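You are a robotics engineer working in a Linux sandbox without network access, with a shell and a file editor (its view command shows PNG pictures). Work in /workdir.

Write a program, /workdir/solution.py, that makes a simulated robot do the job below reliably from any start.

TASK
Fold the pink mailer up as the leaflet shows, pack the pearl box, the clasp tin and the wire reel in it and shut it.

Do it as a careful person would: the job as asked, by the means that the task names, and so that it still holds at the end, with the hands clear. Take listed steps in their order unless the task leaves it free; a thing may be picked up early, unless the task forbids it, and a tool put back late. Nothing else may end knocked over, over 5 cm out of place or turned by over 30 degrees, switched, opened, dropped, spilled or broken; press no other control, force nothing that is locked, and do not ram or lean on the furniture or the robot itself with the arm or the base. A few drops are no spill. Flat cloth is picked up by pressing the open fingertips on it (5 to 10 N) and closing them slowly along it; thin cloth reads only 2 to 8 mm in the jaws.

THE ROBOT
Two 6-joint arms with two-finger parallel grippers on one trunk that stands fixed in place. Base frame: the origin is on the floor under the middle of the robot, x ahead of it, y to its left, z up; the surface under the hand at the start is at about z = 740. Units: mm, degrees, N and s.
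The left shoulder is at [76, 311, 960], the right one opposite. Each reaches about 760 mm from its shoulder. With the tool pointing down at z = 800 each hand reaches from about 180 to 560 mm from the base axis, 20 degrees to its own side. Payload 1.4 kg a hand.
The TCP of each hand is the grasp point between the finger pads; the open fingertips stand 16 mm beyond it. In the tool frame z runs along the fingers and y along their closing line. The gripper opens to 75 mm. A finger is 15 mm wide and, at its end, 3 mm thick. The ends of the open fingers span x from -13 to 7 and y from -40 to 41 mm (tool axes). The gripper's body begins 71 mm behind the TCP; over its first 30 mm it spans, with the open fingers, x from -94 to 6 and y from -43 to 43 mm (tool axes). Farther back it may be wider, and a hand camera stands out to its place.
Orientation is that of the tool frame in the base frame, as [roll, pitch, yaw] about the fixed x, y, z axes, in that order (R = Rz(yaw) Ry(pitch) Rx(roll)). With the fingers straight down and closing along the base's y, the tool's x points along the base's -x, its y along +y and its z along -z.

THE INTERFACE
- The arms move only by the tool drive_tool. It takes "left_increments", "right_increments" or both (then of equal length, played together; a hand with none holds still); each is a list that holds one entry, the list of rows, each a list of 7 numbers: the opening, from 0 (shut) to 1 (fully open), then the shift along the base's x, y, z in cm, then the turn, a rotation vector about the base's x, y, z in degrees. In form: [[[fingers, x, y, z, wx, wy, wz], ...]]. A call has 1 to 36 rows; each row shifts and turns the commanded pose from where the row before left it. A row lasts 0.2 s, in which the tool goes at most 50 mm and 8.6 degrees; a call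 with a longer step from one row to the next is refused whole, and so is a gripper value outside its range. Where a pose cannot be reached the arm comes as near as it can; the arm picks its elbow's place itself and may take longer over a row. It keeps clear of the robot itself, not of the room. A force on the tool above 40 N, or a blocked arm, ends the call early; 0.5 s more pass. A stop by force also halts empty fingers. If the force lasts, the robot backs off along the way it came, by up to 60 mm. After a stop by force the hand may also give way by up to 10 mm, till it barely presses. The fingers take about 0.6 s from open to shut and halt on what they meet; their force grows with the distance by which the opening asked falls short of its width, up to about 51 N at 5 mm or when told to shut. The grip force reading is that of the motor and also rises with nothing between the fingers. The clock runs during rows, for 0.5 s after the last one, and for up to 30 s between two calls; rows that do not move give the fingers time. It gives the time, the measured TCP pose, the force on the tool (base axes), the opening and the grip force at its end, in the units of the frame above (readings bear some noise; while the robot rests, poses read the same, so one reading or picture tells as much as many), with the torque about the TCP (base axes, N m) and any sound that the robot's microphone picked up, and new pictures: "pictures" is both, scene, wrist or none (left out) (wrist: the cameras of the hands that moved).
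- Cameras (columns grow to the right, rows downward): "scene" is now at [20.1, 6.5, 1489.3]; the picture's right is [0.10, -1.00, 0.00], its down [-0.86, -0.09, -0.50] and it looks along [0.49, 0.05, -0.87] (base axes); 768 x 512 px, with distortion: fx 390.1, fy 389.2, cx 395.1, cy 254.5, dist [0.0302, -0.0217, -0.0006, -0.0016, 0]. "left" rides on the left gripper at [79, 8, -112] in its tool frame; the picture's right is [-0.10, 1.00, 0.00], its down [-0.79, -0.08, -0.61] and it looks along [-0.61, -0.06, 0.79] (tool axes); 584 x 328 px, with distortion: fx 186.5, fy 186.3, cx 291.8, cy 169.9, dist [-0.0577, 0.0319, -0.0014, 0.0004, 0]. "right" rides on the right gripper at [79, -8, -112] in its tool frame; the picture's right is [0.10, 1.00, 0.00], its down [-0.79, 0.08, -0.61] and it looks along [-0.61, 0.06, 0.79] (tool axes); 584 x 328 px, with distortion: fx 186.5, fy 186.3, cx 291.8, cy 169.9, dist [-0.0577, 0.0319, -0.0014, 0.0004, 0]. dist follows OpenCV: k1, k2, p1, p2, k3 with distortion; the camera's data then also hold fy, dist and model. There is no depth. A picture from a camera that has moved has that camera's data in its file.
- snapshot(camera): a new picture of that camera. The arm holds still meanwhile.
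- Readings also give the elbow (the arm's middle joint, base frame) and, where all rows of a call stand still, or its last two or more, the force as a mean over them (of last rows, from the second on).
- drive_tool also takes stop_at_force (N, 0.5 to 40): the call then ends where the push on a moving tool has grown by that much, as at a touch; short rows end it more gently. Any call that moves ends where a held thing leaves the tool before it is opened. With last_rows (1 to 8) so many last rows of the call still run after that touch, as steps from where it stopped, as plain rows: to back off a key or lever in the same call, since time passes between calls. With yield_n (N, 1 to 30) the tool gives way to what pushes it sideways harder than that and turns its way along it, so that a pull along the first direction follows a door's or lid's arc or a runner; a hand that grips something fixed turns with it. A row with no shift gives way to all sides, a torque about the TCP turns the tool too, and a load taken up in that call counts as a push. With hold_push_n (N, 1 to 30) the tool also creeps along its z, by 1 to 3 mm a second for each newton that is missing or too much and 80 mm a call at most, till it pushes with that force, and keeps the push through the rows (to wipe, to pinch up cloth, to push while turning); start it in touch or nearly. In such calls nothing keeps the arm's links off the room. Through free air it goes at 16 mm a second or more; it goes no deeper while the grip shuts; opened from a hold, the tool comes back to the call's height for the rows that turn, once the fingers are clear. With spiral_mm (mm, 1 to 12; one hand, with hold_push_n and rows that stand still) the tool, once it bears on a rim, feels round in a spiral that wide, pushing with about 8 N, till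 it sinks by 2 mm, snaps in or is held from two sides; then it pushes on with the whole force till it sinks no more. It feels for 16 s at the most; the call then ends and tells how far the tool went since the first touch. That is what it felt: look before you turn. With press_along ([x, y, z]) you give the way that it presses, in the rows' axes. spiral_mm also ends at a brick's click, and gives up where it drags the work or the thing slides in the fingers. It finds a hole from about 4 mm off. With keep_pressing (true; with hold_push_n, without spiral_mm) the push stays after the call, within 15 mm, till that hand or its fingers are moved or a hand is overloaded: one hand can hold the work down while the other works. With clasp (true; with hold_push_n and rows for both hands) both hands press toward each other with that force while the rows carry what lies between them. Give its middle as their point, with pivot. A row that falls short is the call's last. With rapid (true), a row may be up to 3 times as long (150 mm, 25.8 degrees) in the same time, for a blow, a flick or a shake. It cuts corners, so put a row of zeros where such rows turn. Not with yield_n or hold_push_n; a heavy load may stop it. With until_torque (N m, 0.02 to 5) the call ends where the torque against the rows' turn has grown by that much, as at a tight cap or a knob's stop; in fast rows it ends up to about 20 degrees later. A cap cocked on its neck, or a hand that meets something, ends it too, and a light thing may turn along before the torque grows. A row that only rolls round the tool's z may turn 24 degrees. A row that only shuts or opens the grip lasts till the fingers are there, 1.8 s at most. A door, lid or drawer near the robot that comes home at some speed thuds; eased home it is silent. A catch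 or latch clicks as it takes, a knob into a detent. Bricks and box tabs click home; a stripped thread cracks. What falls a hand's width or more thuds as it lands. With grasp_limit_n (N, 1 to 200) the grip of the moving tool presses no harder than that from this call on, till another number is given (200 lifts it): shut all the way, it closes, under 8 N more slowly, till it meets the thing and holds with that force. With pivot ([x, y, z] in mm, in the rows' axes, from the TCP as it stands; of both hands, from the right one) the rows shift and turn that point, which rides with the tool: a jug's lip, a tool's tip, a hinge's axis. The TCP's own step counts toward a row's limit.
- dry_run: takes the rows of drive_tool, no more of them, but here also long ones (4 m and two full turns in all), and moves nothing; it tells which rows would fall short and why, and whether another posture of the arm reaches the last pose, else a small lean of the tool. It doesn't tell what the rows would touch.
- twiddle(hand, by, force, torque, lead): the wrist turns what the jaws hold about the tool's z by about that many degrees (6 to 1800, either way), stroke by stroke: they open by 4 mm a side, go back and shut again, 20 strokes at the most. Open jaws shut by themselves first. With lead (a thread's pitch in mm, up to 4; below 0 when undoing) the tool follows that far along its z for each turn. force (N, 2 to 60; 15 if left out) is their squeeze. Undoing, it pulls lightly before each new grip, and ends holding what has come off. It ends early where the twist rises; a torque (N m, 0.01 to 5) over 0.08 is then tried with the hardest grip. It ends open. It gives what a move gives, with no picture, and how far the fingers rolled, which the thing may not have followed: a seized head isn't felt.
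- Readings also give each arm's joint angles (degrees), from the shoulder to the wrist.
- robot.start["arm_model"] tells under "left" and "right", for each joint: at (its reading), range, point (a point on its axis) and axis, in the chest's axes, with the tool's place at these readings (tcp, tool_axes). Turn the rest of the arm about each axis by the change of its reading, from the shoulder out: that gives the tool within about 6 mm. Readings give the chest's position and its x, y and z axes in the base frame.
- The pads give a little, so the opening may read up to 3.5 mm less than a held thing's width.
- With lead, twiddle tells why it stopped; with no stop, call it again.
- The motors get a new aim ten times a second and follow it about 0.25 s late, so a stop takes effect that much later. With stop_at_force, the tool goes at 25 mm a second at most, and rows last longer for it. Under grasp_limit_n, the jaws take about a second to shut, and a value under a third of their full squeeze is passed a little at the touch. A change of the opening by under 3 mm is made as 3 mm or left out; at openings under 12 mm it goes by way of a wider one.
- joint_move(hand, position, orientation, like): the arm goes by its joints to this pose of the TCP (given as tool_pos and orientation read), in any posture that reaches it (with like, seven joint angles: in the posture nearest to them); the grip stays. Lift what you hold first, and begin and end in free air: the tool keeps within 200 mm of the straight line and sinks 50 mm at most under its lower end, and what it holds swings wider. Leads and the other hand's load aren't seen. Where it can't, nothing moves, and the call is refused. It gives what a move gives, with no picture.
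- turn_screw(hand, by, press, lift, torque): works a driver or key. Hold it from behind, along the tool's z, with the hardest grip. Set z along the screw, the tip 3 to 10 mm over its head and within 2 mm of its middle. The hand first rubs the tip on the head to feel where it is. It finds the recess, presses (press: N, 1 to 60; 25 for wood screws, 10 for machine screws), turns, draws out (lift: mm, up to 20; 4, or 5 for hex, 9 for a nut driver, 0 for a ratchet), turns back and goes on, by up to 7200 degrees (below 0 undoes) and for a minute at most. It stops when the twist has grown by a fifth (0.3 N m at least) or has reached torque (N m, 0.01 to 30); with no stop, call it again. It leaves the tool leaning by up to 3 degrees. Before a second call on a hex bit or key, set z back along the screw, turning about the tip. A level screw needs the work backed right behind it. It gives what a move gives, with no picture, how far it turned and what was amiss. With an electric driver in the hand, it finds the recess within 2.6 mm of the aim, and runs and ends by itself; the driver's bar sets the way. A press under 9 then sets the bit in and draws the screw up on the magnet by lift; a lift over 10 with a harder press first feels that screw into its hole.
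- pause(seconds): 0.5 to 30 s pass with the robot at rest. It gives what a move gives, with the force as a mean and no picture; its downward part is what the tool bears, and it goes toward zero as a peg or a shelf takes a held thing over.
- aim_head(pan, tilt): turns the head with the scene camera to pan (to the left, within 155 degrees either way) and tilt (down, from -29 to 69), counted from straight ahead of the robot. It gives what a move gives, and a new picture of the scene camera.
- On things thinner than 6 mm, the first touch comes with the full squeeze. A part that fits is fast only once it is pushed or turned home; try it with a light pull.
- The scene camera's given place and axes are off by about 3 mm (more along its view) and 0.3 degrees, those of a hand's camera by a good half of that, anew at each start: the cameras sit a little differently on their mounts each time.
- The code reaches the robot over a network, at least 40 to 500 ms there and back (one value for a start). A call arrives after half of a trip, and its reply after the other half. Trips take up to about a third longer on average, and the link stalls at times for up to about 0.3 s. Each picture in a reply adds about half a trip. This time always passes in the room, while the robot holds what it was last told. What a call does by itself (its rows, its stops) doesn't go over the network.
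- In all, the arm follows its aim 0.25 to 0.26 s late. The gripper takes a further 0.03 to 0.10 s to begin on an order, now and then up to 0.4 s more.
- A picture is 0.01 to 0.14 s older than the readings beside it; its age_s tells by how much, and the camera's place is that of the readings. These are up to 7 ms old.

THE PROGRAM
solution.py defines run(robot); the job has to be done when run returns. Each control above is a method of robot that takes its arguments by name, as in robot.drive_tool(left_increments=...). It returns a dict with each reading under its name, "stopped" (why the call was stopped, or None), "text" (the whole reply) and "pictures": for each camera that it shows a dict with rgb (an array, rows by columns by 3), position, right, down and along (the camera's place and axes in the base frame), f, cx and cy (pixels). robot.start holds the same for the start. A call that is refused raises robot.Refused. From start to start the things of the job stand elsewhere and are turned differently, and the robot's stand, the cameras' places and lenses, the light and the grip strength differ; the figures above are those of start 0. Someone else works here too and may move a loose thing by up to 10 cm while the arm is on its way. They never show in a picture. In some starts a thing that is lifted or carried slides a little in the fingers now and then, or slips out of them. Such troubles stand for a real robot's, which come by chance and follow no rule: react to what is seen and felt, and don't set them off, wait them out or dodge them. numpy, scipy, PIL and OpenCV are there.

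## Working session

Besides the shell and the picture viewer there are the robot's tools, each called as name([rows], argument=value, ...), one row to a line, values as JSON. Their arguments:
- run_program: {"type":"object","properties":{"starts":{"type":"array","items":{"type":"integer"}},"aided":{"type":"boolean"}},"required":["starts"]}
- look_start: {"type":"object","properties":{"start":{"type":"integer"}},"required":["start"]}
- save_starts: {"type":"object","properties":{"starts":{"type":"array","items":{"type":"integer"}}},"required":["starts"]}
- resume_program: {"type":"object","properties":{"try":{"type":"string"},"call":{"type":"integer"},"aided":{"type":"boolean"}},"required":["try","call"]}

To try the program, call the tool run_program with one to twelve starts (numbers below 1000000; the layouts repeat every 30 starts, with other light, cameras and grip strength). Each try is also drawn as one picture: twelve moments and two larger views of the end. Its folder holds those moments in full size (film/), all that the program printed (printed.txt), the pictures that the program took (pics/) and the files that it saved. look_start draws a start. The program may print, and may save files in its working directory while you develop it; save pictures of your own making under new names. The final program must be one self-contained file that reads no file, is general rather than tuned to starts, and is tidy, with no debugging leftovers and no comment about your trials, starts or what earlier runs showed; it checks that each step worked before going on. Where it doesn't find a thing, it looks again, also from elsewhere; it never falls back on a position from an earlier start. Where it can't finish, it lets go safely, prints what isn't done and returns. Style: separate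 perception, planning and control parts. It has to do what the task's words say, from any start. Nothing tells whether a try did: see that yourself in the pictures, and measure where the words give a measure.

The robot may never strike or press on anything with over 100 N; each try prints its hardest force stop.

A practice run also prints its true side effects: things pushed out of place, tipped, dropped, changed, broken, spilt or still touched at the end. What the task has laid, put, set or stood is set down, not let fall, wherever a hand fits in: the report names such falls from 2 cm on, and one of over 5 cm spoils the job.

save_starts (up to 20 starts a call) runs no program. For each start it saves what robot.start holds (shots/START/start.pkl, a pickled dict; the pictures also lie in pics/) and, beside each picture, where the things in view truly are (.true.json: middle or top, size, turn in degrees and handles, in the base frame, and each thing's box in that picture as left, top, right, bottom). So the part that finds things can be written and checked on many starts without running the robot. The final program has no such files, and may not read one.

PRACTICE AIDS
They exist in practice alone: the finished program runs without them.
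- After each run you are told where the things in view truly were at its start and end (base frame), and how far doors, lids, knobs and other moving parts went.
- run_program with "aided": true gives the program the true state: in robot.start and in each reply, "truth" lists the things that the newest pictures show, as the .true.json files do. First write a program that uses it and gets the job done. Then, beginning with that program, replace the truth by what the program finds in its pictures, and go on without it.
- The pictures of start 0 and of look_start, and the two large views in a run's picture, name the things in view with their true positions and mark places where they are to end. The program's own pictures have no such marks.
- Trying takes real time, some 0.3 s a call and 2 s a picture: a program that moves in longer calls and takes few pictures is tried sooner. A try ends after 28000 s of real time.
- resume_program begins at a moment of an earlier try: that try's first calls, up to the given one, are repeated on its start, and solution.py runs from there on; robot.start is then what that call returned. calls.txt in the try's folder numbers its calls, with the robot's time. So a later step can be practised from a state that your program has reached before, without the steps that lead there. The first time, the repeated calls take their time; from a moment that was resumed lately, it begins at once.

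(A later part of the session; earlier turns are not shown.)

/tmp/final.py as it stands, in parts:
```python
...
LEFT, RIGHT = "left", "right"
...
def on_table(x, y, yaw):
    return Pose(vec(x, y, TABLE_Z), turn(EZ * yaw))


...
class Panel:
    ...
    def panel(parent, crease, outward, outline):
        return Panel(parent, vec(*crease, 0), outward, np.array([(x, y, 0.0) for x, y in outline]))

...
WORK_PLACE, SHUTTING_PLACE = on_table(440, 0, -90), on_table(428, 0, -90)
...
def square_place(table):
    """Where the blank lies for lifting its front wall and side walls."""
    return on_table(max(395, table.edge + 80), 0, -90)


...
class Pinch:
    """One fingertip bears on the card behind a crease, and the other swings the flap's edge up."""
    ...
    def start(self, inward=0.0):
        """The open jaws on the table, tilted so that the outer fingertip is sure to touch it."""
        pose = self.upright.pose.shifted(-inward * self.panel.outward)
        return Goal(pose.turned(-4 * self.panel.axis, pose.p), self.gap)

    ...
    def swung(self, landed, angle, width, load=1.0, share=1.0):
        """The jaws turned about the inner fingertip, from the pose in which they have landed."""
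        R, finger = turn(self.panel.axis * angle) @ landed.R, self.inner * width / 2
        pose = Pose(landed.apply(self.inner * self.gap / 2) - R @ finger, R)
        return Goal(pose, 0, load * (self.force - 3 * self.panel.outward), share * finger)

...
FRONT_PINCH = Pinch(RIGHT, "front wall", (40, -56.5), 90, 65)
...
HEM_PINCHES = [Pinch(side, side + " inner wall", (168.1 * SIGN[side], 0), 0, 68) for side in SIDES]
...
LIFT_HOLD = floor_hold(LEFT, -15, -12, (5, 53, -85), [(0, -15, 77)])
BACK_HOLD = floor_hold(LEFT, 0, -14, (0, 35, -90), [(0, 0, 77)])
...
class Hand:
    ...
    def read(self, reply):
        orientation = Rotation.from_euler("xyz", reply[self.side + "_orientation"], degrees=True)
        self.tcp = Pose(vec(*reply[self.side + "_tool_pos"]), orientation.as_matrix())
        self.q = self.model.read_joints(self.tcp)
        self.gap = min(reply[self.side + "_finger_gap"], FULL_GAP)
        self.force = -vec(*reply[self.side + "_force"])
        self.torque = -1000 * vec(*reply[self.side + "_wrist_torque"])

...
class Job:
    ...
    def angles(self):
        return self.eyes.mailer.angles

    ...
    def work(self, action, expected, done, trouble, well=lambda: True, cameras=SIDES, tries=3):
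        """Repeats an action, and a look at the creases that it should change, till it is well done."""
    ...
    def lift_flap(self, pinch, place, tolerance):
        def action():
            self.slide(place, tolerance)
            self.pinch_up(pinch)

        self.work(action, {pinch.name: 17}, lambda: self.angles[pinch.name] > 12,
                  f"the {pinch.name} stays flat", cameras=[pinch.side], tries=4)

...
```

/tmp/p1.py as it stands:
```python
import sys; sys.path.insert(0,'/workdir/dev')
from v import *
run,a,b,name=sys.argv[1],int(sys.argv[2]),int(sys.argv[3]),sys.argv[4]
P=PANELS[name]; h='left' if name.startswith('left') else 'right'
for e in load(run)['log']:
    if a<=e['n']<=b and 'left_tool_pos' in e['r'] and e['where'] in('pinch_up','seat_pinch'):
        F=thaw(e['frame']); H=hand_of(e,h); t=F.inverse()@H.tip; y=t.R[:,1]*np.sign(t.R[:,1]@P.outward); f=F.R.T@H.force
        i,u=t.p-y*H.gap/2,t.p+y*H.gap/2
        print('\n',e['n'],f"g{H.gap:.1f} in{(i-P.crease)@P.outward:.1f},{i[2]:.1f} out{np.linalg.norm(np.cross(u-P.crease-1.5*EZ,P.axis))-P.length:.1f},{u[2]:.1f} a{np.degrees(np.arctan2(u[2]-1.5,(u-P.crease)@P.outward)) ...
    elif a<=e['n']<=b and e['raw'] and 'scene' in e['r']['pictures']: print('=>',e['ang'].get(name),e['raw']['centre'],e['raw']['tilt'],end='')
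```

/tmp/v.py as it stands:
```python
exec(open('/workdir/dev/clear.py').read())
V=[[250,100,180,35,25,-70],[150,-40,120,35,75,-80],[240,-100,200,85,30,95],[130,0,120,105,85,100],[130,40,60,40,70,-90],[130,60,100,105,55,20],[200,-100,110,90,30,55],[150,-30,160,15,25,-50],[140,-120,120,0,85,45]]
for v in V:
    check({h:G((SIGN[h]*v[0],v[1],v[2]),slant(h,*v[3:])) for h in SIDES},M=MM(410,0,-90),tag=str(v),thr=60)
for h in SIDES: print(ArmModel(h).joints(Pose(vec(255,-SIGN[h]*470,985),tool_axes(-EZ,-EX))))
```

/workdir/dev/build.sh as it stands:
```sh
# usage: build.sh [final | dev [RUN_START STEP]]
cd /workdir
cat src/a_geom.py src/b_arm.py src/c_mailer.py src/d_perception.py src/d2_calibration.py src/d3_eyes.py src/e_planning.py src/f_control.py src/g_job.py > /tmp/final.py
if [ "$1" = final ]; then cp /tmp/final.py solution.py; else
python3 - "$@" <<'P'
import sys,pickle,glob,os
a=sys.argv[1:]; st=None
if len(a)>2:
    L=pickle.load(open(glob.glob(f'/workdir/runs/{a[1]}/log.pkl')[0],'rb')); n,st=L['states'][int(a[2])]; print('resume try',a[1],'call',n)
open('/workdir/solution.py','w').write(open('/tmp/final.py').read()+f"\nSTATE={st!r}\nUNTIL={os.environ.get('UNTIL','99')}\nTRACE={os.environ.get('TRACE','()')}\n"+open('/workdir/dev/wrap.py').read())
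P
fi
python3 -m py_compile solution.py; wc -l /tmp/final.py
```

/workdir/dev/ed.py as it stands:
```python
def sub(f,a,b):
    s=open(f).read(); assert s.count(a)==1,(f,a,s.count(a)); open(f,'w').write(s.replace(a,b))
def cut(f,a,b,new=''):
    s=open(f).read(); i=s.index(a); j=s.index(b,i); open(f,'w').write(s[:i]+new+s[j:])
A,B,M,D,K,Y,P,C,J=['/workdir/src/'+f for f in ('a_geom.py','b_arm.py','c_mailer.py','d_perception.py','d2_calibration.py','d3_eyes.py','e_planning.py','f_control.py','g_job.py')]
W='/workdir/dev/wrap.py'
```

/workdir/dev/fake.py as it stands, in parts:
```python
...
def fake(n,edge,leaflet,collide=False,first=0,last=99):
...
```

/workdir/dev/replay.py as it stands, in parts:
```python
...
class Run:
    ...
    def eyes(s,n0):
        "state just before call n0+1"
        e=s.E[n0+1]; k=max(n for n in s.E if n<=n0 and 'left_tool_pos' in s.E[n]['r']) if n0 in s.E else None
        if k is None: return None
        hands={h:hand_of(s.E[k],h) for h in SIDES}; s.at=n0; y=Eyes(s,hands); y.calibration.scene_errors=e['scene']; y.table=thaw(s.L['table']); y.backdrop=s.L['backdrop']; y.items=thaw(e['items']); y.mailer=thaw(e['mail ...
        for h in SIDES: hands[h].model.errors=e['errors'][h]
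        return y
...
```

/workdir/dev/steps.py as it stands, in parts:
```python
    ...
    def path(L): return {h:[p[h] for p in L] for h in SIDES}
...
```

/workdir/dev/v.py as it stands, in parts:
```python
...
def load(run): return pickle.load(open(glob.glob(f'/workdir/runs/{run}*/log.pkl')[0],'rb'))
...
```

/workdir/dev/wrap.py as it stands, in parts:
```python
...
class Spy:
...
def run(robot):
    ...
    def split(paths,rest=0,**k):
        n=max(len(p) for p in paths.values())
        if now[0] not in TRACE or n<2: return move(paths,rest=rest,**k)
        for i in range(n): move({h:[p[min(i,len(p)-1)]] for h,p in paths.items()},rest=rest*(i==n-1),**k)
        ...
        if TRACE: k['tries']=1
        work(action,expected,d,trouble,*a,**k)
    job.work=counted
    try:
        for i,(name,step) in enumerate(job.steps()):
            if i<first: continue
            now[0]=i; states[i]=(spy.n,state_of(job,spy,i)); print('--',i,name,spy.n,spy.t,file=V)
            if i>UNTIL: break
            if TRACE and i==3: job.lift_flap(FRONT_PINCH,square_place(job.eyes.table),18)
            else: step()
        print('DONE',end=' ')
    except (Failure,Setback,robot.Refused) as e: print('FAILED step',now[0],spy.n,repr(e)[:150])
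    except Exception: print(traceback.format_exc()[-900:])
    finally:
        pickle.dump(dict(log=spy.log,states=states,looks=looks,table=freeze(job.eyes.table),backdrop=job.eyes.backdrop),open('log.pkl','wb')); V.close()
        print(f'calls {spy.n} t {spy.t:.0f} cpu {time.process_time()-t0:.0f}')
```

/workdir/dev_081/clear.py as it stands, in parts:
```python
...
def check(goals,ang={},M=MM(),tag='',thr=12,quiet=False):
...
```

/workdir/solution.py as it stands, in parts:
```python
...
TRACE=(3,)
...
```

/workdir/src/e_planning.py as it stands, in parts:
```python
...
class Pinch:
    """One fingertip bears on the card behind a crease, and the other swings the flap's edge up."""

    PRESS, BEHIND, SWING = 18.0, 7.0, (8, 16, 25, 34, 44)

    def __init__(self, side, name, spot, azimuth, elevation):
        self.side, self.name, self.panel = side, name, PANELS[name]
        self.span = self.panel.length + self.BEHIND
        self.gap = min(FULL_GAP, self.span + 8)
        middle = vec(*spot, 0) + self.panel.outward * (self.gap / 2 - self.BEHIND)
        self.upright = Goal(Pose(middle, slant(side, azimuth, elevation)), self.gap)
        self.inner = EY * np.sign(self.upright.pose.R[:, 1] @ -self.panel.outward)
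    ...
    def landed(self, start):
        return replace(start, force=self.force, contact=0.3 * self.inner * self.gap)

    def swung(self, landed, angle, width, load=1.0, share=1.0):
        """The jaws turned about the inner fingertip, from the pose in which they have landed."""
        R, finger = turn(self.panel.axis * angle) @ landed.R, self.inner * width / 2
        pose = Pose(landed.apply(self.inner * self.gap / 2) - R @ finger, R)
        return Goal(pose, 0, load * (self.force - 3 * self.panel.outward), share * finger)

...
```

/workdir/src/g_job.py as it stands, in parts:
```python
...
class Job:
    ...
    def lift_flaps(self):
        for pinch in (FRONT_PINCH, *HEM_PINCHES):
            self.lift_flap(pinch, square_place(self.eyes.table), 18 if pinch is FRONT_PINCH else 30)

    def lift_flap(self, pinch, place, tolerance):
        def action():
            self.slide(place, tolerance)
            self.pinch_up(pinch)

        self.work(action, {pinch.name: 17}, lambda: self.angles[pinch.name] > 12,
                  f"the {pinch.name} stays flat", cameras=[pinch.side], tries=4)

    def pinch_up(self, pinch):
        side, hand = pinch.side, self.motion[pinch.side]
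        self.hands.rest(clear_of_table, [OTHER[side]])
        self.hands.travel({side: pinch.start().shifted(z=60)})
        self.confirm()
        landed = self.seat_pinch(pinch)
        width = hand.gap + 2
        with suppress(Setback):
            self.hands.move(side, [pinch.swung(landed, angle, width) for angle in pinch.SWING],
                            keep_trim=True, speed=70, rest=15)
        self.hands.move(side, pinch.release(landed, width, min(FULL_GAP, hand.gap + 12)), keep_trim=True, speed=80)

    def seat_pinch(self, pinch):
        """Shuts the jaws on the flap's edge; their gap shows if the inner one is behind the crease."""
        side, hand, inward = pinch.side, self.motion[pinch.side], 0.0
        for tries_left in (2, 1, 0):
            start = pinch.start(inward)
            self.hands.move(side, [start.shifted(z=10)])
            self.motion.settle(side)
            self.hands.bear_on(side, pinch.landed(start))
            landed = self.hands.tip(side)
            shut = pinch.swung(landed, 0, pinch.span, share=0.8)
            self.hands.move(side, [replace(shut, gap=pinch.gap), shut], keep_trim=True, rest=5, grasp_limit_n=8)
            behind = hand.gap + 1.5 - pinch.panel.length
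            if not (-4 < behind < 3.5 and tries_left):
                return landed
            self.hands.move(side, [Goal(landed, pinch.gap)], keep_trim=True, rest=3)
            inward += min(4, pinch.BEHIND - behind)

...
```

```bash
cd /workdir && python3 - <<'E'
exec(open('dev/ed.py').read())
sub(W,"            if TRACE and i==3: job.lift_flap(FRONT_PINCH,square_place(job.eyes.table),18)\n            else: step()\n","            step()\n")
sub(P,"PRESS, BEHIND, SWING = 18.0, 7.0,","PRESS, PULL, SQUEEZE, BEHIND, SWING = 20.0, 5.0, 11, 7.0,")
sub(P,"return replace(start, force=self.force, contact=0.3 * self.inner * self.gap)","return replace(start, force=self.force - 0.6 * self.PULL * self.panel.outward,\n                       contact=0.33 * self.inner * self.gap)")
sub(P,"self.force - 3 * self.panel.outward","self.force - self.PULL * self.panel.outward")
sub(J,"rest=5, grasp_limit_n=8)","rest=5, grasp_limit_n=pinch.SQUEEZE)")
sub(J,"-4 < behind < 3.5","-4 < behind < 2.5")
E
UNTIL=3 sh dev/build.sh dev 100_start8 3
```

```text
resume try 100_start8 call 77
2174 /tmp/final.py
```

resume_program(try="100_start8", call=77, aided=true)

```text
start 8: the program ran to its end; ended at 269 s after 35 calls; force stops 0; side effects: none; picture: runs/103_start8/film.png
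truly, at the start (base frame, mm): pink mailer middle [394.0, -21.0, 741.0], turned -88.0 degrees; pearl box middle [666.0, 266.0, 748.0], turned 91.0 degrees; pink mailer inside top [398.0, -21.0, 743.0], turned -88.0 degrees; clasp tin middle [423.0, 296.0, 748.0], turned 148.0 degrees; wire reel middle [491.0, -398.0, 748.0], turned 29.0 degrees; pink mailer right wall top middle [400.0, -186.0, 741.0], turned to 0.0 degrees (shut 90.0, open 0.0); pink mailer right outer wall middle [399.0, -151.0, 741.0], turned to -0.0 degrees (shut 90.0, open 0.0); pink mailer right front ear middle [312.0, -144.0, 741.0], turned to -0.0 degrees (shut 90.0, open 0.0); pink mailer right inner wall middle [402.0, -220.0, 741.0], turned to 0.0 degrees (shut 90.0, open 0.0); pink mailer left front ear middle [303.0, 95.0, 741.0], turned to -0.0 degrees (shut 90.0, open 0.0); pink mailer left outer wall middle [389.0, 109.0, 741.0], turned to -0.0 degrees (shut 90.0, open 0.0); pink mailer left wall top middle [387.0, 144.0, 741.0], turned to 0.0 degrees (shut 90.0, open 0.0); pink mailer right back ear middle [485.0, -138.0, 741.0], turned to 0.0 degrees (shut 90.0, open 0.0); pink mailer left inner wall middle [386.0, 178.0, 741.0], turned to 0.0 degrees (shut 90.0, open 0.0); pink mailer front wall middle [306.0, -25.0, 741.0], turned to 0.0 degrees (shut 90.0, open 0.0); pink mailer left back ear middle [476.0, 102.0, 741.0], turned to 0.0 degrees (shut 90.0, open 0.0)
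truly, at the end (base frame, mm): pink mailer middle [384.0, 3.0, 742.0], turned -91.0 degrees; pearl box middle [603.0, 396.0, 748.0], turned 14.0 degrees; pink mailer inside top [388.0, 3.0, 743.0], turned -91.0 degrees; clasp tin middle [421.0, 436.0, 748.0], turned 169.0 degrees; wire reel middle [499.0, -439.0, 748.0], turned 25.0 degrees; pink mailer right inner wall middle [380.0, -194.0, 752.0], turned to 20.3 degrees (shut 90.0, open 0.0); pink mailer right wall top middle [381.0, -162.0, 742.0], turned to -0.3 degrees (shut 90.0, open 0.0); pink mailer right outer wall middle [381.0, -127.0, 742.0], turned to 0.0 degrees (shut 90.0, open 0.0); pink mailer right front ear middle [296.0, -116.0, 749.0], turned to 0.0 degrees (shut 90.0, open 0.0); pink mailer right back ear middle [468.0, -119.0, 742.0], turned to 0.2 degrees (shut 90.0, open 0.0); pink mailer right lid wing middle [557.0, -111.0, 742.0], turned to 0.1 degrees (shut 90.0, open 0.0); pink mailer front wall middle [297.0, 4.0, 749.0], turned to 13.9 degrees (shut 90.0, open 0.0); pink mailer back wall middle [472.0, 1.0, 742.0], turned to -0.0 degrees (shut 90.0, open 0.0); pink mailer lid middle [558.0, -1.0, 742.0], turned to 0.0 degrees (shut 90.0, open 0.0); pink mailer left front ear middle [301.0, 124.0, 749.0], turned to 0.0 degrees (shut 90.0, open 0.0); pink mailer tuck flap middle [641.0, -2.0, 742.0], turned to 0.0 degrees (shut 90.0, open 0.0)
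truly, parts that move: pink mailer right wall top turns from 90 (shut) to 0 (open) degrees: 0 at the start, -0.3 to 0.7 on the way, -0.3 at the end; pink mailer right outer wall turns from 90 (shut) to 0 (open) degrees: -0 at the start, -0.1 to 0.4 on the way, 0 at the end; pink mailer right front ear turns from 90 (shut) to 0 (open) degrees: -0 at the start, -0 to -0 on the way, 0 at the end; pink mailer right inner wall turns from 90 (shut) to 0 (open) degrees: 0 at the start, -0.1 to 43 on the way, 20.3 at the end; pink mailer left front ear turns from 90 (shut) to 0 (open) degrees: -0 at the start, -0 to -0 on the way, 0 at the end; pink mailer left outer wall turns from 90 (shut) to 0 (open) degrees: -0 at the start, -0.1 to 0.2 on the way, 0 at the end; pink mailer left wall top turns from 90 (shut) to 0 (open) degrees: 0 at the start, -0.5 to 0.5 on the way, -0.5 at the end; pink mailer right back ear turns from 90 (shut) to 0 (open) degrees: 0 at the start, 0 to 0.2 on the way, 0.2 at the end
DONE calls 112 t 268 cpu 2
```

```bash
cd /workdir && python3 dev/pinches.py 103; UNTIL=3 sh dev/build.sh dev 100_start3 3
```

```text
FW 103_start8 83 n7 | b4.1 z4.0,1.6 F-2,-20 m10 | b-61.5 z4.2,4.2 F-1,-12 m45 => 14 mv12
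LIW 103_start8 95 n9 | b3.0 z4.6,2.5 F-3,-19 m8 | b-3.1 z6.3,44.0 F-6,-20 m6 => 20 mv2
RIW 103_start8 108 n10 | b3.9 z3.6,1.2 F-2,-19 m8 | b-3.1 z6.4,44.2 F-5,-17 m13 => 21 mv-1
resume try 100_start3 call 72
2174 /tmp/final.py
```

```bash
cd /workdir && python3 - <<'E'
exec(open('dev/ed.py').read())
sub(J,"keep_trim=True, speed=70, rest=15)","keep_trim=True, speed=32, rest=13)")
sub(J,"""        for pinch in (FRONT_PINCH, *HEM_PINCHES):
            self.lift_flap(pinch, square_place(self.eyes.table), 18 if pinch is FRONT_PINCH else 30)

    def lift_flap(self, pinch, place, tolerance):
""","""        self.lift_flap(FRONT_PINCH, square_place(self.eyes.table), 18, 26)
        for pinch in HEM_PINCHES:
            self.lift_flap(pinch, square_place(self.eyes.table), 30)

    def lift_flap(self, pinch, place, tolerance, enough=16):
""")
sub(J,"""        self.work(action, {pinch.name: 17}, lambda: self.angles[pinch.name] > 12,
                  f"the {pinch.name} stays flat", cameras=[pinch.side], tries=4)""","""        self.work(action, {pinch.name: enough + 2}, lambda: self.angles[pinch.name] > 12, f"the {pinch.name} stays flat",
                  lambda: self.angles[pinch.name] > enough, cameras=[pinch.side], tries=5)""")
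E
UNTIL=3 sh dev/build.sh dev 100_start3 3; cat > /tmp/b1_.py <<'E'
E
cat /tmp/b1.py; sed -n 1,200p dev/fake.py
```

```text
resume try 100_start3 call 72
2175 /tmp/final.py
exec(open('/workdir/dev/fake.py').read().split("if __name__")[0])
np.set_printoptions(precision=1, suppress=True, linewidth=200)
st=pickle.load(open('/workdir/shots/0/start.pkl','rb')); H=Hand(RIGHT,st); m=H.model
def ev(angle,az,el,roll,X=70,r=59,N=11):
    wall=panel_pose("back wall",{"back wall":angle}); g=Goal(Pose(wall.apply(vec(X,HALF_DEPTH+r,-4.5)),slant(RIGHT,az,el,roll)),0,wall.R[:,2]*N)
    G=g.seen_from(WORK_PLACE); q=m.joints(G.pose); w=1.06*m.wind_up(q,G.force,G.pose.p)
    c=check({RIGHT:g,LEFT:BACK_HOLD.goal},{'back wall':angle,'front wall':17},WORK_PLACE,quiet=True)
    c=[(round(d),n) for d,n in c if not n.startswith('l.') and 'joint' not in n][:4]
    return round(H.strain(q,q+w),2),q.round(),(q+w).round(),round(np.degrees(np.arccos(g.pose.R[:,2]@wall.R[:,2]))),c
for a in [(150,106,42,90),(150,106,52,90),(150,110,60,90),(150,120,55,90),(150,120,62,100),(150,100,62,90),(135,106,38,90),(135,112,48,90),(120,104,32,90),(120,108,38,90)]: print(a,*ev(*a))
import sys,pickle,json,glob,functools,collections
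exec(open('/tmp/final.py').read())
np.set_printoptions(precision=0, suppress=True, linewidth=200)
src=open('/workdir/dev/clear.py').read(); exec(src[src.index('def MM'):src.index('import itertools')])
LAY={}
for s in range(30):
    t=json.load(open(glob.glob(f'/workdir/shots/{s}/pics/*scene*.true.json')[0])); t=t['things'] if isinstance(t,dict) else t
    LAY[s]={x['name']:x for x in t}
def where():
    f=sys._getframe()
    while f:
        if isinstance(f.f_locals.get('self'),Job) and f.f_code.co_name not in('work','look','<lambda>','play','aim'): return f.f_code.co_name
        f=f.f_back
class Robot:
    Refused=KeyError
    def __init__(s,n): s.start=pickle.load(open(f'/workdir/shots/{n}/start.pkl','rb')); s.t=0
    def pause(s,seconds): s.t+=seconds
    def aim_head(s,**k): pass
def fake(n,edge,leaflet,collide=False,first=0,last=99):
    R=Robot(n); job=Job(R); L=LAY[n]; e=job.eyes; m=L['pink mailer']; e.table=Table(edge,leaflet); e.mailer=Mailer(on_table(*m['centre'][:2],m['yaw'])); job.hands.frame=e.mailer.frame
    for it in e.items: it.pose=on_table(*L[it.name]['centre'][:2],L[it.name]['yaw'])
    def look(expected=None,cameras=()): e.mailer=e.mailer.folded(expected or {})
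    e.look=look; e.mailer_has_moved=lambda: False; e.spot=lambda c,i: []; job.holds=lambda s,i: True; job.calibrate=lambda v: None
    worst=collections.defaultdict(lambda:(99,)); hits=collections.defaultdict(lambda:(99,)); low=[]; counts=collections.Counter(); mode=['move']
    def play(aims,rest=0,**o):
        w=where(); R.t+=0.2*(max(len(a) for a in aims.values())+rest)+0.8; counts['calls']+=1
        if collide and mode[0]=='swing':
            for k in range(0,max(len(a) for a in aims.values()),1):
                G={h:Goal(e.mailer.frame.inverse()@job.motion[h].model.tip(aims[h][k][0] if h in aims else job.motion[h].model.joints(job.motion[h].goal.pose)),round(job.motion[h].goal.gap)) for h in SIDES}
                for d,nm in check(G,e.mailer.angles,e.mailer.frame,quiet=True)[:3]:
                    if 'joint' not in nm and (nm[0]+'.'!=nm[:2] or {'l':LEFT,'r':RIGHT}[nm[0]] in aims): hits[w,nm]=min(hits[w,nm],(round(d),k,len(list(aims.values())[0])))
        for h,a in aims.items():
            H=job.motion[h]; H.aim=a[-1][0]; H.q=H.model.joints(H.goal.pose); H.gap=H.goal.gap
            if w=='pinch_up' and H.gap==0: H.gap=66
    job.motion._play=play; job.motion.settle=lambda *a,**k: None
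    sw=job.motion._swing
    def swing(g,**o): mode[0]='swing'; sw(g,**o); mode[0]='move'
    job.motion.travel=swing
    Hand.tip=property(lambda H: H.goal.pose if hasattr(H,"goal") else H.model.tip(H.q))
    for h in SIDES:
        def aim(goal,H=job.motion[h],h=h):
            q=H.model.joints(goal.pose); w=where(); mg=min(H.model.margin(goal.pose),q[2]-35); k=(w,h[0]); worst[k]=min(worst[k],(round(mg),tuple(int(v) for v in q)))
            if w not in('pick','set_down'):
                for B in H.model.bodies(q,goal.gap,0)[:5]: low.extend([(*p[:2],w) for p in B[B[:,2]<762]])
            return Hand.aim_for(H,goal)
        job.motion[h].aim_for=aim
    drag=job.drag
    def fdrag(tr):
        drag(tr); a,b=[np.array([tr[h][k].p for h in SIDES]) for k in (0,-1)]; ang=lambda p: np.degrees(np.arctan2(*(p[1]-p[0])[1::-1]))
        e.mailer=e.mailer.placed(e.mailer.frame.turned(EZ*(ang(b)-ang(a)),a[0]).shifted(b[0]-a[0])); counts['drags']+=1
    job.drag=fdrag
    sd=job.set_down; parks=[]
    def fsd(s,i,spot): sd(s,i,spot); parks.append((i.name[:5],*map(int,spot[:2])))
    job.set_down=fsd
    err=''
    for i,(name,step) in enumerate(job.steps()):
        if i==0: job.hands.rest(clear_of_table); continue
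        if i>last: break
        try: step()
        except (Failure,Setback) as x: err=f'FAIL {i} {x}'; break
    return dict(err=err,worst=worst,hits=hits,low=low,counts=counts,t=R.t,parks=parks)
if __name__=='__main__':
    for edge,leaf in ((190,674),(340,815)):
        r=fake(8 if edge==190 else 16,edge,leaf,True); print(edge,r['err'],r['counts'],r['t'],r['parks'])
        print(' joints',[(k,v) for k,v in r['worst'].items() if v[0]<10])
        print(' hits',[(k,v) for k,v in r['hits'].items() if v[0]<12])
        P=np.array([p[:2] for p in r['low']]); print(' low',P.min(0),P.max(0),{p[2] for p in r['low'] if abs(p[1])>300})
```

resume_program(try="100_start3", call=72, aided=true)

```text
start 3: the program ran to its end; ended at 344 s after 71 calls; force stops 0; side effects: none; picture: runs/104_start3/film.png
truly, at the start (base frame, mm): pink mailer middle [360.0, 81.0, 741.0], turned -101.0 degrees; pearl box middle [483.0, 364.0, 748.0], turned 34.0 degrees; pink mailer inside top [364.0, 81.0, 743.0], turned -101.0 degrees; clasp tin middle [375.0, 389.0, 748.0], turned -152.0 degrees; wire reel middle [511.0, -336.0, 748.0], turned -61.0 degrees; pink mailer right front ear middle [253.0, -21.0, 741.0], turned to -0.0 degrees (shut 90.0, open 0.0); pink mailer right outer wall middle [336.0, -46.0, 741.0], turned to -0.0 degrees (shut 90.0, open 0.0); pink mailer right wall top middle [330.0, -81.0, 741.0], turned to 0.0 degrees (shut 90.0, open 0.0); pink mailer right inner wall middle [323.0, -114.0, 741.0], turned to 0.0 degrees (shut 90.0, open 0.0); pink mailer front wall middle [274.0, 97.0, 741.0], turned to 0.0 degrees (shut 90.0, open 0.0); pink mailer left front ear middle [297.0, 215.0, 741.0], turned to -0.0 degrees (shut 90.0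, open 0.0); pink mailer right back ear middle [423.0, -52.0, 741.0], turned to 0.0 degrees (shut 90.0, open 0.0); pink mailer left wall top middle [390.0, 243.0, 741.0], turned to 0.0 degrees (shut 90.0, open 0.0); pink mailer left outer wall middle [384.0, 209.0, 741.0], turned to -0.0 degrees (shut 90.0, open 0.0); pink mailer left inner wall middle [396.0, 277.0, 741.0], turned to 0.0 degrees (shut 90.0, open 0.0); pink mailer back wall middle [446.0, 65.0, 741.0], turned to -0.0 degrees (shut 90.0, open 0.0)
truly, at the end (base frame, mm): pink mailer middle [381.0, -9.0, 742.0], turned -91.0 degrees; pearl box middle [480.0, 442.0, 748.0], turned 18.0 degrees; pink mailer inside top [385.0, -9.0, 743.0], turned -91.0 degrees; clasp tin middle [337.0, 449.0, 748.0], turned -147.0 degrees; wire reel middle [512.0, -439.0, 748.0], turned -74.0 degrees; pink mailer right inner wall middle [377.0, -206.0, 752.0], turned to 19.7 degrees (shut 90.0, open 0.0); pink mailer right wall top middle [378.0, -174.0, 742.0], turned to -0.3 degrees (shut 90.0, open 0.0); pink mailer right outer wall middle [378.0, -139.0, 742.0], turned to 0.0 degrees (shut 90.0, open 0.0); pink mailer right front ear middle [311.0, -127.0, 769.0], turned to 0.0 degrees (shut 90.0, open 0.0); pink mailer right back ear middle [465.0, -131.0, 742.0], turned to 1.1 degrees (shut 90.0, open 0.0); pink mailer front wall middle [313.0, -7.0, 770.0], turned to 67.7 degrees (shut 90.0, open 0.0); pink mailer right lid wing middle [553.0, -123.0, 742.0], turned to 0.9 degrees (shut 90.0, open 0.0); pink mailer back wall middle [469.0, -11.0, 742.0], turned to 0.1 degrees (shut 90.0, open 0.0); pink mailer lid middle [555.0, -13.0, 742.0], turned to -0.1 degrees (shut 90.0, open 0.0); pink mailer left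 front ear middle [316.0, 112.0, 769.0], turned to -0.0 degrees (shut 90.0, open 0.0); pink mailer left outer wall middle [384.0, 121.0, 742.0], turned to 0.1 degrees (shut 90.0, open 0.0)
truly, parts that move: pink mailer right front ear turns from 90 (shut) to 0 (open) degrees: -0 at the start, -0 to -0 on the way, 0 at the end; pink mailer right outer wall turns from 90 (shut) to 0 (open) degrees: -0 at the start, -0.1 to 0.7 on the way, 0 at the end; pink mailer right wall top turns from 90 (shut) to 0 (open) degrees: 0 at the start, -0.3 to 3.4 on the way, -0.3 at the end; pink mailer right inner wall turns from 90 (shut) to 0 (open) degrees: 0 at the start, 0 to 42.7 on the way, 19.7 at the end; pink mailer front wall turns from 90 (shut) to 0 (open) degrees: 0 at the start, 0 to 121 on the way, 67.7 at the end; pink mailer left front ear turns from 90 (shut) to 0 (open) degrees: -0 at the start, -0 to -0 on the way, -0 at the end; pink mailer right back ear turns from 90 (shut) to 0 (open) degrees: 0 at the start, 0 to 1.1 on the way, 1.1 at the end; pink mailer left wall top turns from 90 (shut) to 0 (open) degrees: 0 at the start, -0.5 to 0.4 on the way, -0.5 at the end
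 redo 84 front wall stays flat FW 6/7
 redo 95 front wall stays flat FW 24/24
DONE calls 143 t 343 cpu 3
```

```bash
cd /workdir && python3 dev/pinches.py 104; cat runs/104*/verbose.txt
```

```text
FW 104_start3 117 n23 | b-26.0 z4.2,1.8 F-2,-15 m8 | b-58.1 z4.7,6.7 F-5,-14 m14 => 68 mv5
FW 104_start3 80 n9 | b5.0 z3.7,1.5 F-4,-19 m12 | b-61.5 z5.3,5.3 F-0,-11 m0 => 6 mv5
FW 104_start3 91 n8 | b4.8 z3.7,1.4 F-4,-24 m11 | b-3.0 z6.1,45.1 F-2,-20 m9 => 24 mv-2
LIW 104_start3 128 n8 | b2.7 z3.3,1.4 F-5,-20 m7 | b-3.0 z6.5,44.6 F-5,-19 m8 => 21 mv2
RIW 104_start3 139 n8 | b4.9 z4.0,1.7 F-4,-20 m12 | b0.8 z6.1,46.1 F-4,-19 m10 => 23 mv-0
-- 3 lifting the flaps off the table 72 167.9
84 lift_flap [384.  -1.] -90 d[0. 1.] -0 t0 FW 6/7
95 lift_flap [386.  -1.] -90 d[ 1. -0.] 1 t0 FW 24/24
121 lift_flap [381. -10.] -91 d[-0.  1.] -0 t0 FW 68/68
132 lift_flap [381.  -8.] -91 d[0. 1.] -0 t0 LIW 21/20
143 lift_flap [381.  -8.] -91 d[0. 1.] -0 t0 RIW 23/20
-- 4 folding the back wall up 143 343.3
```

```bash
cd /workdir && cat > /tmp/q1.py <<'E'
import sys; sys.path.insert(0,'/workdir/dev')
from v import *
for d in sorted(glob.glob('/workdir/runs/0[89]*')+glob.glob('/workdir/runs/10*')):
    try: L=pickle.load(open(d+'/log.pkl','rb')); log=L['log']; st=L['states']
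    except Exception: continue
    if 4 not in st: continue
    a=st[4][0]; b=st[5][0] if 5 in st else 9999
    o=[]
    for e in log:
        if a<=e['n']<=b and 'scene' in e['r']['pictures'] and 'front wall' in e['fresh']:
            v=(e['where'][:6],round(e['ang']['front wall']),round(e['ang']['back wall']))
            if not o or v[1]!=o[-1][1]: o.append(v)
    print(d[-12:],o)
E
python3 /tmp/q1.py; cat > /tmp/q2.py <<'E'
exec(open('/workdir/dev/fake.py').read().split("if __name__")[0])
for fw in (10,16,20,25,30,35):
    print(fw,[(round(d),n) for d,n in check({LEFT:BACK_HOLD.goal},{'back wall':150,'front wall':fw},WORK_PLACE,quiet=True) if 'joint' not in n and 'base' not in n][:5])
    print('   ',[(round(d),n) for d,n in check({LEFT:LIFT_HOLD.goal},{'back wall':102,'front wall':fw},on_table(400,-85,-128),quiet=True) if 'joint' not in n and 'base' not in n][:5])
E
python3 /tmp/q2.py; cat dev/clear.py | head -60
```

```text
s/084_start0 [('confir', 12, 0), ('fold_b', 13, 1), ('confir', 12, 0), ('fold_b', 13, 0), ('confir', 12, 0), ('fold_b', 13, 0)]
s/084_start8 [('confir', 16, 0)]
s/085_start8 [('lift_l', 16, 0)]
s/086_start0 [('confir', 27, 0), ('fold_b', 22, 85)]
/086_start15 [('confir', 24, 0), ('slide', 23, 0), ('fold_b', 19, 85)]
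s/086_start8 [('confir', 21, 0), ('fold_b', 17, 85)]
s/087_start0 [('confir', 21, 0)]
/087_start15 [('confir', 22, 0)]
s/087_start3 [('confir', 16, 0)]
s/095_start0 [('confir', 21, 0), ('lift_f', 20, 0), ('confir', 21, 0), ('fold_b', 20, 56), ('slide', 21, 44), ('slide', 20, 47), ('fold_b', 18, 81)]
s/095_start3 [('confir', 16, 0)]
s/095_start8 [('confir', 14, 0)]
s/100_start0 [('confir', 13, 0)]
s/100_start3 [('confir', 21, 0), ('slide', 20, 0), ('confir', 21, 0), ('slide', 20, 0), ('confir', 21, 0), ('fold_b', 20, 57), ('slide', 21, 44), ('slide', 20, 46), ('fold_b', 16, 44)]
s/100_start8 [('confir', 13, 0), ('confir', 12, 0), ('slide', 13, 0), ('lift_f', 12, 0), ('fold_b', 13, 58), ('confir', 12, 44), ('fold_b', 13, 81), ('confir', 12, 82)]
s/102_start8 []
s/103_start8 []
s/104_start3 []
10 [(-19, 'l.body-tuck'), (-18, 'l.body-lid'), (-18, 'l.body-right lid wing'), (-15, 'l.wrist-tuck'), (-11, 'l.motor-tuck')]
    [(32, 'l.finger-front wall'), (36, 'l.body-front wall'), (40, 'l.body-right front ear'), (40, 'l.j5-tuck'), (47, 'l.body-table')]
16 [(-19, 'l.body-tuck'), (-18, 'l.body-lid'), (-18, 'l.body-right lid wing'), (-15, 'l.wrist-tuck'), (-11, 'l.motor-tuck')]
    [(30, 'l.body-front wall'), (32, 'l.finger-front wall'), (34, 'l.body-right front ear'), (40, 'l.j5-tuck'), (47, 'l.body-table')]
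20 [(-19, 'l.body-tuck'), (-18, 'l.body-lid'), (-18, 'l.body-right lid wing'), (-15, 'l.wrist-tuck'), (-11, 'l.motor-tuck')]
    [(26, 'l.body-front wall'), (30, 'l.body-right front ear'), (32, 'l.finger-front wall'), (40, 'l.j5-tuck'), (47, 'l.body-table')]
25 [(-19, 'l.body-tuck'), (-18, 'l.body-lid'), (-18, 'l.body-right lid wing'), (-15, 'l.wrist-tuck'), (-11, 'l.motor-tuck')]
    [(22, 'l.body-front wall'), (25, 'l.body-right front ear'), (32, 'l.finger-front wall'), (40, 'l.j5-tuck'), (47, 'l.body-table')]
30 [(-19, 'l.body-tuck'), (-18, 'l.body-lid'), (-18, 'l.body-right lid wing'), (-15, 'l.wrist-tuck'), (-13, 'l.body-front wall')]
    [(17, 'l.body-front wall'), (20, 'l.body-right front ear'), (32, 'l.finger-front wall'), (40, 'l.j5-tuck'), (45, 'l.finger-right front ear')]
35 [(-19, 'l.body-tuck'), (-18, 'l.body-lid'), (-18, 'l.body-right lid wing'), (-17, 'l.body-front wall'), (-17, 'l.body-right front ear')]
    [(12, 'l.body-front wall'), (15, 'l.body-right front ear'), (32, 'l.finger-front wall'), (40, 'l.j5-tuck'), (42, 'l.finger-right front ear')]
# offline clearance checker
exec(''.join(open('/workdir/src/'+f).read() for f in ('a_geom.py','b_arm.py','c_mailer.py','f_control.py')))
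np.set_printoptions(precision=0, suppress=True, linewidth=200)
exec(open('/workdir/dev/steps.py').read())
def MM(cx=400,cy=0,yaw=-90): return Pose(vec(cx,cy,740),turn(EZ*yaw))
def _box(x,y,z,st=9):
    g=[np.linspace(a,b,max(2,int((b-a)/st)+2)) for a,b in (x,y,z)]
    P=np.stack(np.meshgrid(*g),-1).reshape(-1,3); m=np.zeros(len(P),bool)
    for k,(a,b) in enumerate((x,y,z)): m|=(P[:,k]==a)|(P[:,k]==b)
    return P[m]
def _cyl(a,b,r,st=12):
    a=vec(*a);b=vec(*b);d=unit(b-a);u=unit(np.cross(d,vec(.3,.5,.81)));v=np.cross(d,u)
    return np.array([a+(b-a)*t+r*(u*cos(p)+v*sin(p)) for t in np.linspace(0,1,int(np.linalg.norm(b-a)/st)+2) for p in np.linspace(0,360,max(4,int(6.3*r/st)),endpoint=False)])
import functools
@functools.lru_cache(None)
def hand_parts(h,gap):
    def fing(ds):
        F=[]
        for d in ds:
            th=3+d*0.17
            for x in np.linspace(-5-0.95*d,4,int(d/7)+3):
                for y in (0,th):
                    F+=[(x,gap/2+y,-d),(x,-gap/2-y,-d)]
        return np.array(F)
    cy=-8*SIGN[h]
    return dict(tip=fing([0,4,8]),finger=fing(np.linspace(16,87,13)),body=_box((-97,3),(-43,43),(-117,-87)),motor=_cyl((-47,0,-117),(-47,0,-215),31),
                cam=np.vstack([_box((62,92),(cy-13,cy+13),(-150,-124)),_cyl((-20,0,-150),(70,cy,-138),5)]))
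def hand_pts(h,g,M):
    m=ArmModel(h); w=M@g.pose; q=m.joints(w); pts=m.chain(q)[0]; Mi=M.inverse()
    P={k:g.pose.apply(v) for k,v in hand_parts(h,g.gap).items()}
    P['wrist']=Mi.apply(_cyl(pts[4]+0.35*(pts[4]-pts[3]),pts[3]+0.4*(pts[3]-pts[4]),36)); P['fore']=Mi.apply(_cyl(pts[3],pts[3]+0.8*(pts[2]-pts[3]),36,18))
    ax=m.chain(q)[1][4]*-SIGN[h]
    P['j5']=Mi.apply(_cyl(pts[4]+ax*30,pts[4]+ax*100,31))
    return P,q
def pdist(P,name,pose):
    L=pose.inverse().apply(P); O=PANELS[name].outline[:,:2]; A=O; B=np.roll(O,-1,0); E=B-A; D=L[:,None,:2]-A
    t=np.clip((D*E).sum(-1)/(E*E).sum(-1),0,1); d=np.linalg.norm(D-t[...,None]*E,axis=-1).min(1)
    ins=(((A[:,1]>L[:,1:2])!=(B[:,1]>L[:,1:2]))&(L[:,:1]<A[:,0]+(L[:,1:2]-A[:,1])*E[:,0]/(E[:,1]+1e-9))).sum(1)%2==1
    d[ins]=0; r=np.hypot(d,L[:,2]).min()-1.5
    z=L[ins,2]
    if len(z) and z.min()<0<z.max() and r<5: r=-min(-z.min(),z.max())
    return r
def check(goals,ang={},M=MM(),tag='',thr=12,quiet=False):
    from scipy.spatial import cKDTree
    pl=Mailer(M).folded(ang).placements(); H={}; out=[]; o=''
    OL={n:pl[n].apply(PANELS[n].outline) for n in PANELS}; lo={n:v.min(0) for n,v in OL.items()}; hi={n:v.max(0) for n,v in OL.items()}
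    for h,g in goals.items():
        H[h],q=hand_pts(h,g,M); m=ArmModel(h); w=g.seen_from(M); d=1.06*m.wind_up(q,w.force,w.pose.apply(w.contact))
        mg=min(m.margin(w.pose),(q+d-JOINT_LOW).min(),(JOINT_HIGH-q-d).min(),q[2]-35)
        o+=f' {h[0]} q{q} mg{mg:.0f} wind{np.linalg.norm(m.read_tcp(q).p-m.read_tcp(q+d).p):.0f}'; out.append((mg+5,h[0]+'.joint'))
        for k,P in H[h].items():
            if k=='tip': continue
            lo_,hi_=P.min(0),P.max(0)
            if k!='finger': out.append((P[:,2].min(),f'{h[0]}.{k}-table'))
            W=M.apply(P); out.append((np.hypot(np.maximum(W[:,0]-156,0),np.maximum(abs(W[:,2]-886)-7,0)).min(),f'{h[0]}.{k}-plate'))
            for n in PANELS:
                if ((lo[n]-hi_)>35).any() or ((lo_-hi[n])>35).any(): continue
                if k=='finger' and pl[n].apply(PANELS[n].outline)[:,2].max()<4: continue
                out.append((pdist(P,n,pl[n])+(5 if k=='finger' else 0),f'{h[0]}.{k}-{n}'))
    if len(H)==2:
```

```bash
cd /workdir && python3 /tmp/p1.py 104_start3 76 121 'front wall'; echo; cat > /tmp/q2.py <<'E'
exec(open('/workdir/dev/fake.py').read().split("if __name__")[0])
for X,el,az in ((40,65,90),(60,55,90),(75,55,90),(75,62,90),(80,50,90)):
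  p=Pinch(RIGHT,"front wall",(X,-56.5),az,el); L=p.start().pose
  for th,w in ((0,66),(25,62),(30,62),(35,62),(25,4),(15,4)):
    g=p.swung(L,th,w); g.gap=w; fw=20+th if w>10 else th+80
    print(X,el,th,w,[(round(d),n) for d,n in check({RIGHT:g},{'back wall':88,'front wall':fw,'right lid wing':5,'right inner wall':22},WORK_PLACE,quiet=True) if 'base' not in n and 'finger-front' not in n and 'finger-right front' not in n][:4])
E
python3 /tmp/q2.py
```

```text
 76 g74.7 in-5.4,11.5 out6.3,6.4 a4 al-41 F-2,1,-1 m0 
 77 g74.7 in-6.1,12.9 out5.7,7.5 a5 al-39 F-1,1,1 m0 
 78 g74.7 in-5.3,6.2 out6.3,1.4 a-0 al-41 F-0,3,-6 m0 
 79 g74.4 in-4.5,4.9 out6.9,2.0 a0 al-40 F1,5,-20 m0 
 80 g66.5 in-4.4,3.7 out-1.0,1.5 a0 al-42 F-4,3,-19 m12 
 81 g0.0 in-3.4,5.3 out-57.9,5.3 a132 al-40 F-0,1,-11 m0 
 82 g12.0 in24.3,74.1 out18.3,74.3 a63 al-41 F1,-1,0 m0 => 7.1 [384.0, -2.0, 742.0] 0
 85 g74.5 in-6.2,63.1 out25.6,58.1 a40 al-41 F-0,1,-1 m0 => 7.1 [384.0, -2.0, 742.0] 0
 87 g74.5 in-5.9,14.6 out5.8,9.3 a7 al-39 F-1,1,-1 m0 
 88 g74.5 in-6.0,11.7 out5.5,6.5 a4 al-40 F-1,-0,-1 m0 
 89 g74.5 in-5.3,5.7 out6.0,0.9 a-1 al-41 F-1,3,-10 m0 
 90 g74.4 in-5.0,4.8 out6.4,1.9 a0 al-40 F2,4,-24 m0 
 91 g66.3 in-3.4,3.7 out-0.2,1.4 a-0 al-41 F-4,5,-24 m11 
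 92 g58.5 in-0.9,6.1 out-2.0,45.1 a46 al-42 F-2,2,-20 m9 
 93 g70.5 in-4.7,69.4 out31.9,69.9 a46 al-40 F2,-2,0 m0 => 24.3 [385.0, -1.0, 742.0] 0
 96 g74.5 in-6.5,63.5 out25.6,58.5 a40 al-40 F0,0,1 m0 => 24.3 [385.0, -1.0, 742.0] 0
 98 g74.5 in-4.8,11.8 out6.7,6.5 a4 al-39 F-1,2,-1 m0 
 99 g74.5 in-5.3,11.7 out6.1,6.4 a4 al-41 F0,1,-0 m0 
 100 g74.5 in-8.2,12.7 out3.5,7.8 a5 al-40 F-1,0,-0 m0 
 101 g74.5 in-7.0,11.7 out4.6,6.9 a5 al-41 F1,-1,0 m0 
 102 g74.4 in-6.1,6.1 out5.1,1.2 a-0 al-41 F-0,1,-7 m0 
 103 g74.2 in-5.6,4.7 out5.5,1.7 a0 al-40 F1,5,-22 m0 
 104 g61.2 in-3.4,3.8 out-5.3,1.5 a-0 al-41 F-3,3,-20 m7 
 105 g75.0 in-9.9,5.3 out2.0,1.6 a0 al-40 F1,-0,1 m0 
 106 g75.0 in-10.9,13.7 out1.3,8.3 a6 al-41 F0,0,0 m0 
 107 g75.0 in-10.9,14.4 out1.3,8.7 a6 al-39 F-0,-1,1 m0 
 108 g75.0 in-11.6,13.6 out0.6,8.4 a6 al-40 F-2,2,1 m0 
 109 g75.0 in-11.1,13.7 out1.0,8.4 a6 al-39 F1,-0,0 m0 
 110 g75.0 in-9.7,6.4 out2.2,1.2 a-0 al-41 F0,2,-8 m0 
 111 g74.7 in-9.2,4.3 out2.5,1.7 a0 al-40 F-2,5,-24 m0 
 112 g63.0 in-8.8,3.8 out-8.8,1.5 a0 al-42 F-4,4,-20 m7 
 113 g75.0 in-13.5,4.3 out-1.6,1.5 a-0 al-40 F1,-0,1 m0 
 114 g75.0 in-14.7,13.1 out-2.6,7.9 a6 al-40 F3,-1,2 m0 
 115 g74.8 in-14.0,6.3 out-2.4,1.2 a-0 al-41 F-0,2,-7 m0 
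 116 g74.7 in-13.9,4.9 out-2.3,1.6 a0 al-40 F3,5,-22 m0 
 117 g35.5 in-2.5,4.2 out-30.1,1.8 a0 al-40 F-2,2,-15 m8 
 118 g3.4 in-18.7,4.7 out-46.3,6.7 a162 al-38 F-5,0,-14 m14 
 119 g15.1 in23.2,76.6 out21.3,76.6 a63 al-39 F1,-2,0 m0 => 67.9 [381.0, -11.0, 742.0] 0
40 65 0 66 [(61, 'r.joint'), (73, 'r.cam-table'), (75, 'r.body-table'), (85, 'r.wx')]
40 65 25 62 [(-26, 'r.j5-tuck'), (-24, 'r.j5-lid'), (21, 'r.j5-right lid wing'), (34, 'r.motor-tuck')]
40 65 30 62 [(-42, 'r.j5-tuck'), (-42, 'r.j5-lid'), (10, 'r.j5-right lid wing'), (17, 'r.motor-tuck')]
40 65 35 62 [(-35, 'r.j5-lid'), (-29, 'r.j5-tuck'), (-2, 'r.wrist-tuck'), (1, 'r.motor-tuck')]
40 65 25 4 [(-37, 'r.j5-lid'), (-35, 'r.j5-tuck'), (5, 'r.j5-right lid wing'), (7, 'r.motor-tuck')]
40 65 15 4 [(-22, 'r.j5-tuck'), (-18, 'r.j5-lid'), (16, 'r.body-front wall'), (23, 'r.body-right front ear')]
60 55 0 66 [(32, 'r.cam-right inner wall'), (49, 'r.cam-table'), (52, 'r.joint'), (59, 'r.cam-right front ear')]
60 55 25 62 [(-23, 'r.j5-right lid wing'), (-12, 'r.j5-lid'), (-7, 'r.j5-tuck'), (31, 'r.cam-right inner wall')]
60 55 30 62 [(-40, 'r.j5-right lid wing'), (-25, 'r.j5-lid'), (-25, 'r.j5-tuck'), (23, 'r.wrist-right lid wing')]
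60 55 35 62 [(-34, 'r.j5-right lid wing'), (-33, 'r.j5-lid'), (4, 'r.j5-tuck'), (9, 'r.wrist-right lid wing')]
60 55 25 4 [(-36, 'r.j5-right lid wing'), (-36, 'r.j5-lid'), (-14, 'r.j5-tuck'), (10, 'r.wrist-right lid wing')]
60 55 15 4 [(-18, 'r.j5-right lid wing'), (-13, 'r.j5-lid'), (0, 'r.j5-tuck'), (10, 'r.body-right front ear')]
75 55 0 66 [(28, 'r.cam-right inner wall'), (49, 'r.cam-table'), (50, 'r.joint'), (67, 'r.body-table')]
75 55 25 62 [(-25, 'r.j5-right lid wing'), (-5, 'r.j5-tuck'), (-4, 'r.j5-lid'), (26, 'r.cam-right inner wall')]
75 55 30 62 [(-42, 'r.j5-right lid wing'), (-15, 'r.j5-lid'), (2, 'r.j5-tuck'), (23, 'r.wrist-right lid wing')]
75 55 35 62 [(-32, 'r.j5-right lid wing'), (0, 'r.j5-lid'), (10, 'r.wrist-right lid wing'), (11, 'r.j5-tuck')]
75 55 25 4 [(-33, 'r.j5-right lid wing'), (1, 'r.j5-lid'), (6, 'r.j5-tuck'), (11, 'r.wrist-right lid wing')]
75 55 15 4 [(-21, 'r.j5-right lid wing'), (-4, 'r.j5-lid'), (-1, 'r.j5-tuck'), (12, 'r.body-right front ear')]
75 62 0 66 [(54, 'r.joint'), (66, 'r.cam-table'), (73, 'r.body-table'), (85, 'r.wx')]
75 62 25 62 [(-26, 'r.j5-right lid wing'), (-17, 'r.j5-lid'), (-15, 'r.j5-tuck'), (37, 'r.wrist-right lid wing')]
75 62 30 62 [(-44, 'r.j5-right lid wing'), (-34, 'r.j5-tuck'), (-24, 'r.j5-lid'), (22, 'r.wrist-right lid wing')]
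75 62 35 62 [(-33, 'r.j5-lid'), (-32, 'r.j5-right lid wing'), (-27, 'r.j5-tuck'), (7, 'r.wrist-right lid wing')]
75 62 25 4 [(-34, 'r.j5-lid'), (-33, 'r.j5-tuck'), (-32, 'r.j5-right lid wing'), (9, 'r.wrist-right lid wing')]
75 62 15 4 [(-22, 'r.j5-right lid wing'), (-17, 'r.j5-lid'), (-7, 'r.j5-tuck'), (16, 'r.body-right front ear')]
80 50 0 66 [(17, 'r.cam-right inner wall'), (36, 'r.cam-table'), (47, 'r.joint'), (62, 'r.body-table')]
80 50 25 62 [(-22, 'r.j5-right lid wing'), (7, 'r.j5-lid'), (14, 'r.j5-tuck'), (14, 'r.cam-right inner wall')]
80 50 30 62 [(-34, 'r.j5-right lid wing'), (14, 'r.j5-lid'), (14, 'r.cam-right inner wall'), (22, 'r.j5-tuck')]
80 50 35 62 [(-32, 'r.j5-right lid wing'), (13, 'r.cam-right inner wall'), (15, 'r.wrist-right lid wing'), (20, 'r.j5-lid')]
80 50 25 4 [(-31, 'r.j5-right lid wing'), (5, 'r.cam-right inner wall'), (14, 'r.body-right front ear'), (16, 'r.body-lid')]
80 50 15 4 [(-19, 'r.j5-right lid wing'), (9, 'r.j5-lid'), (9, 'r.cam-right inner wall'), (13, 'r.j5-tuck')]
```

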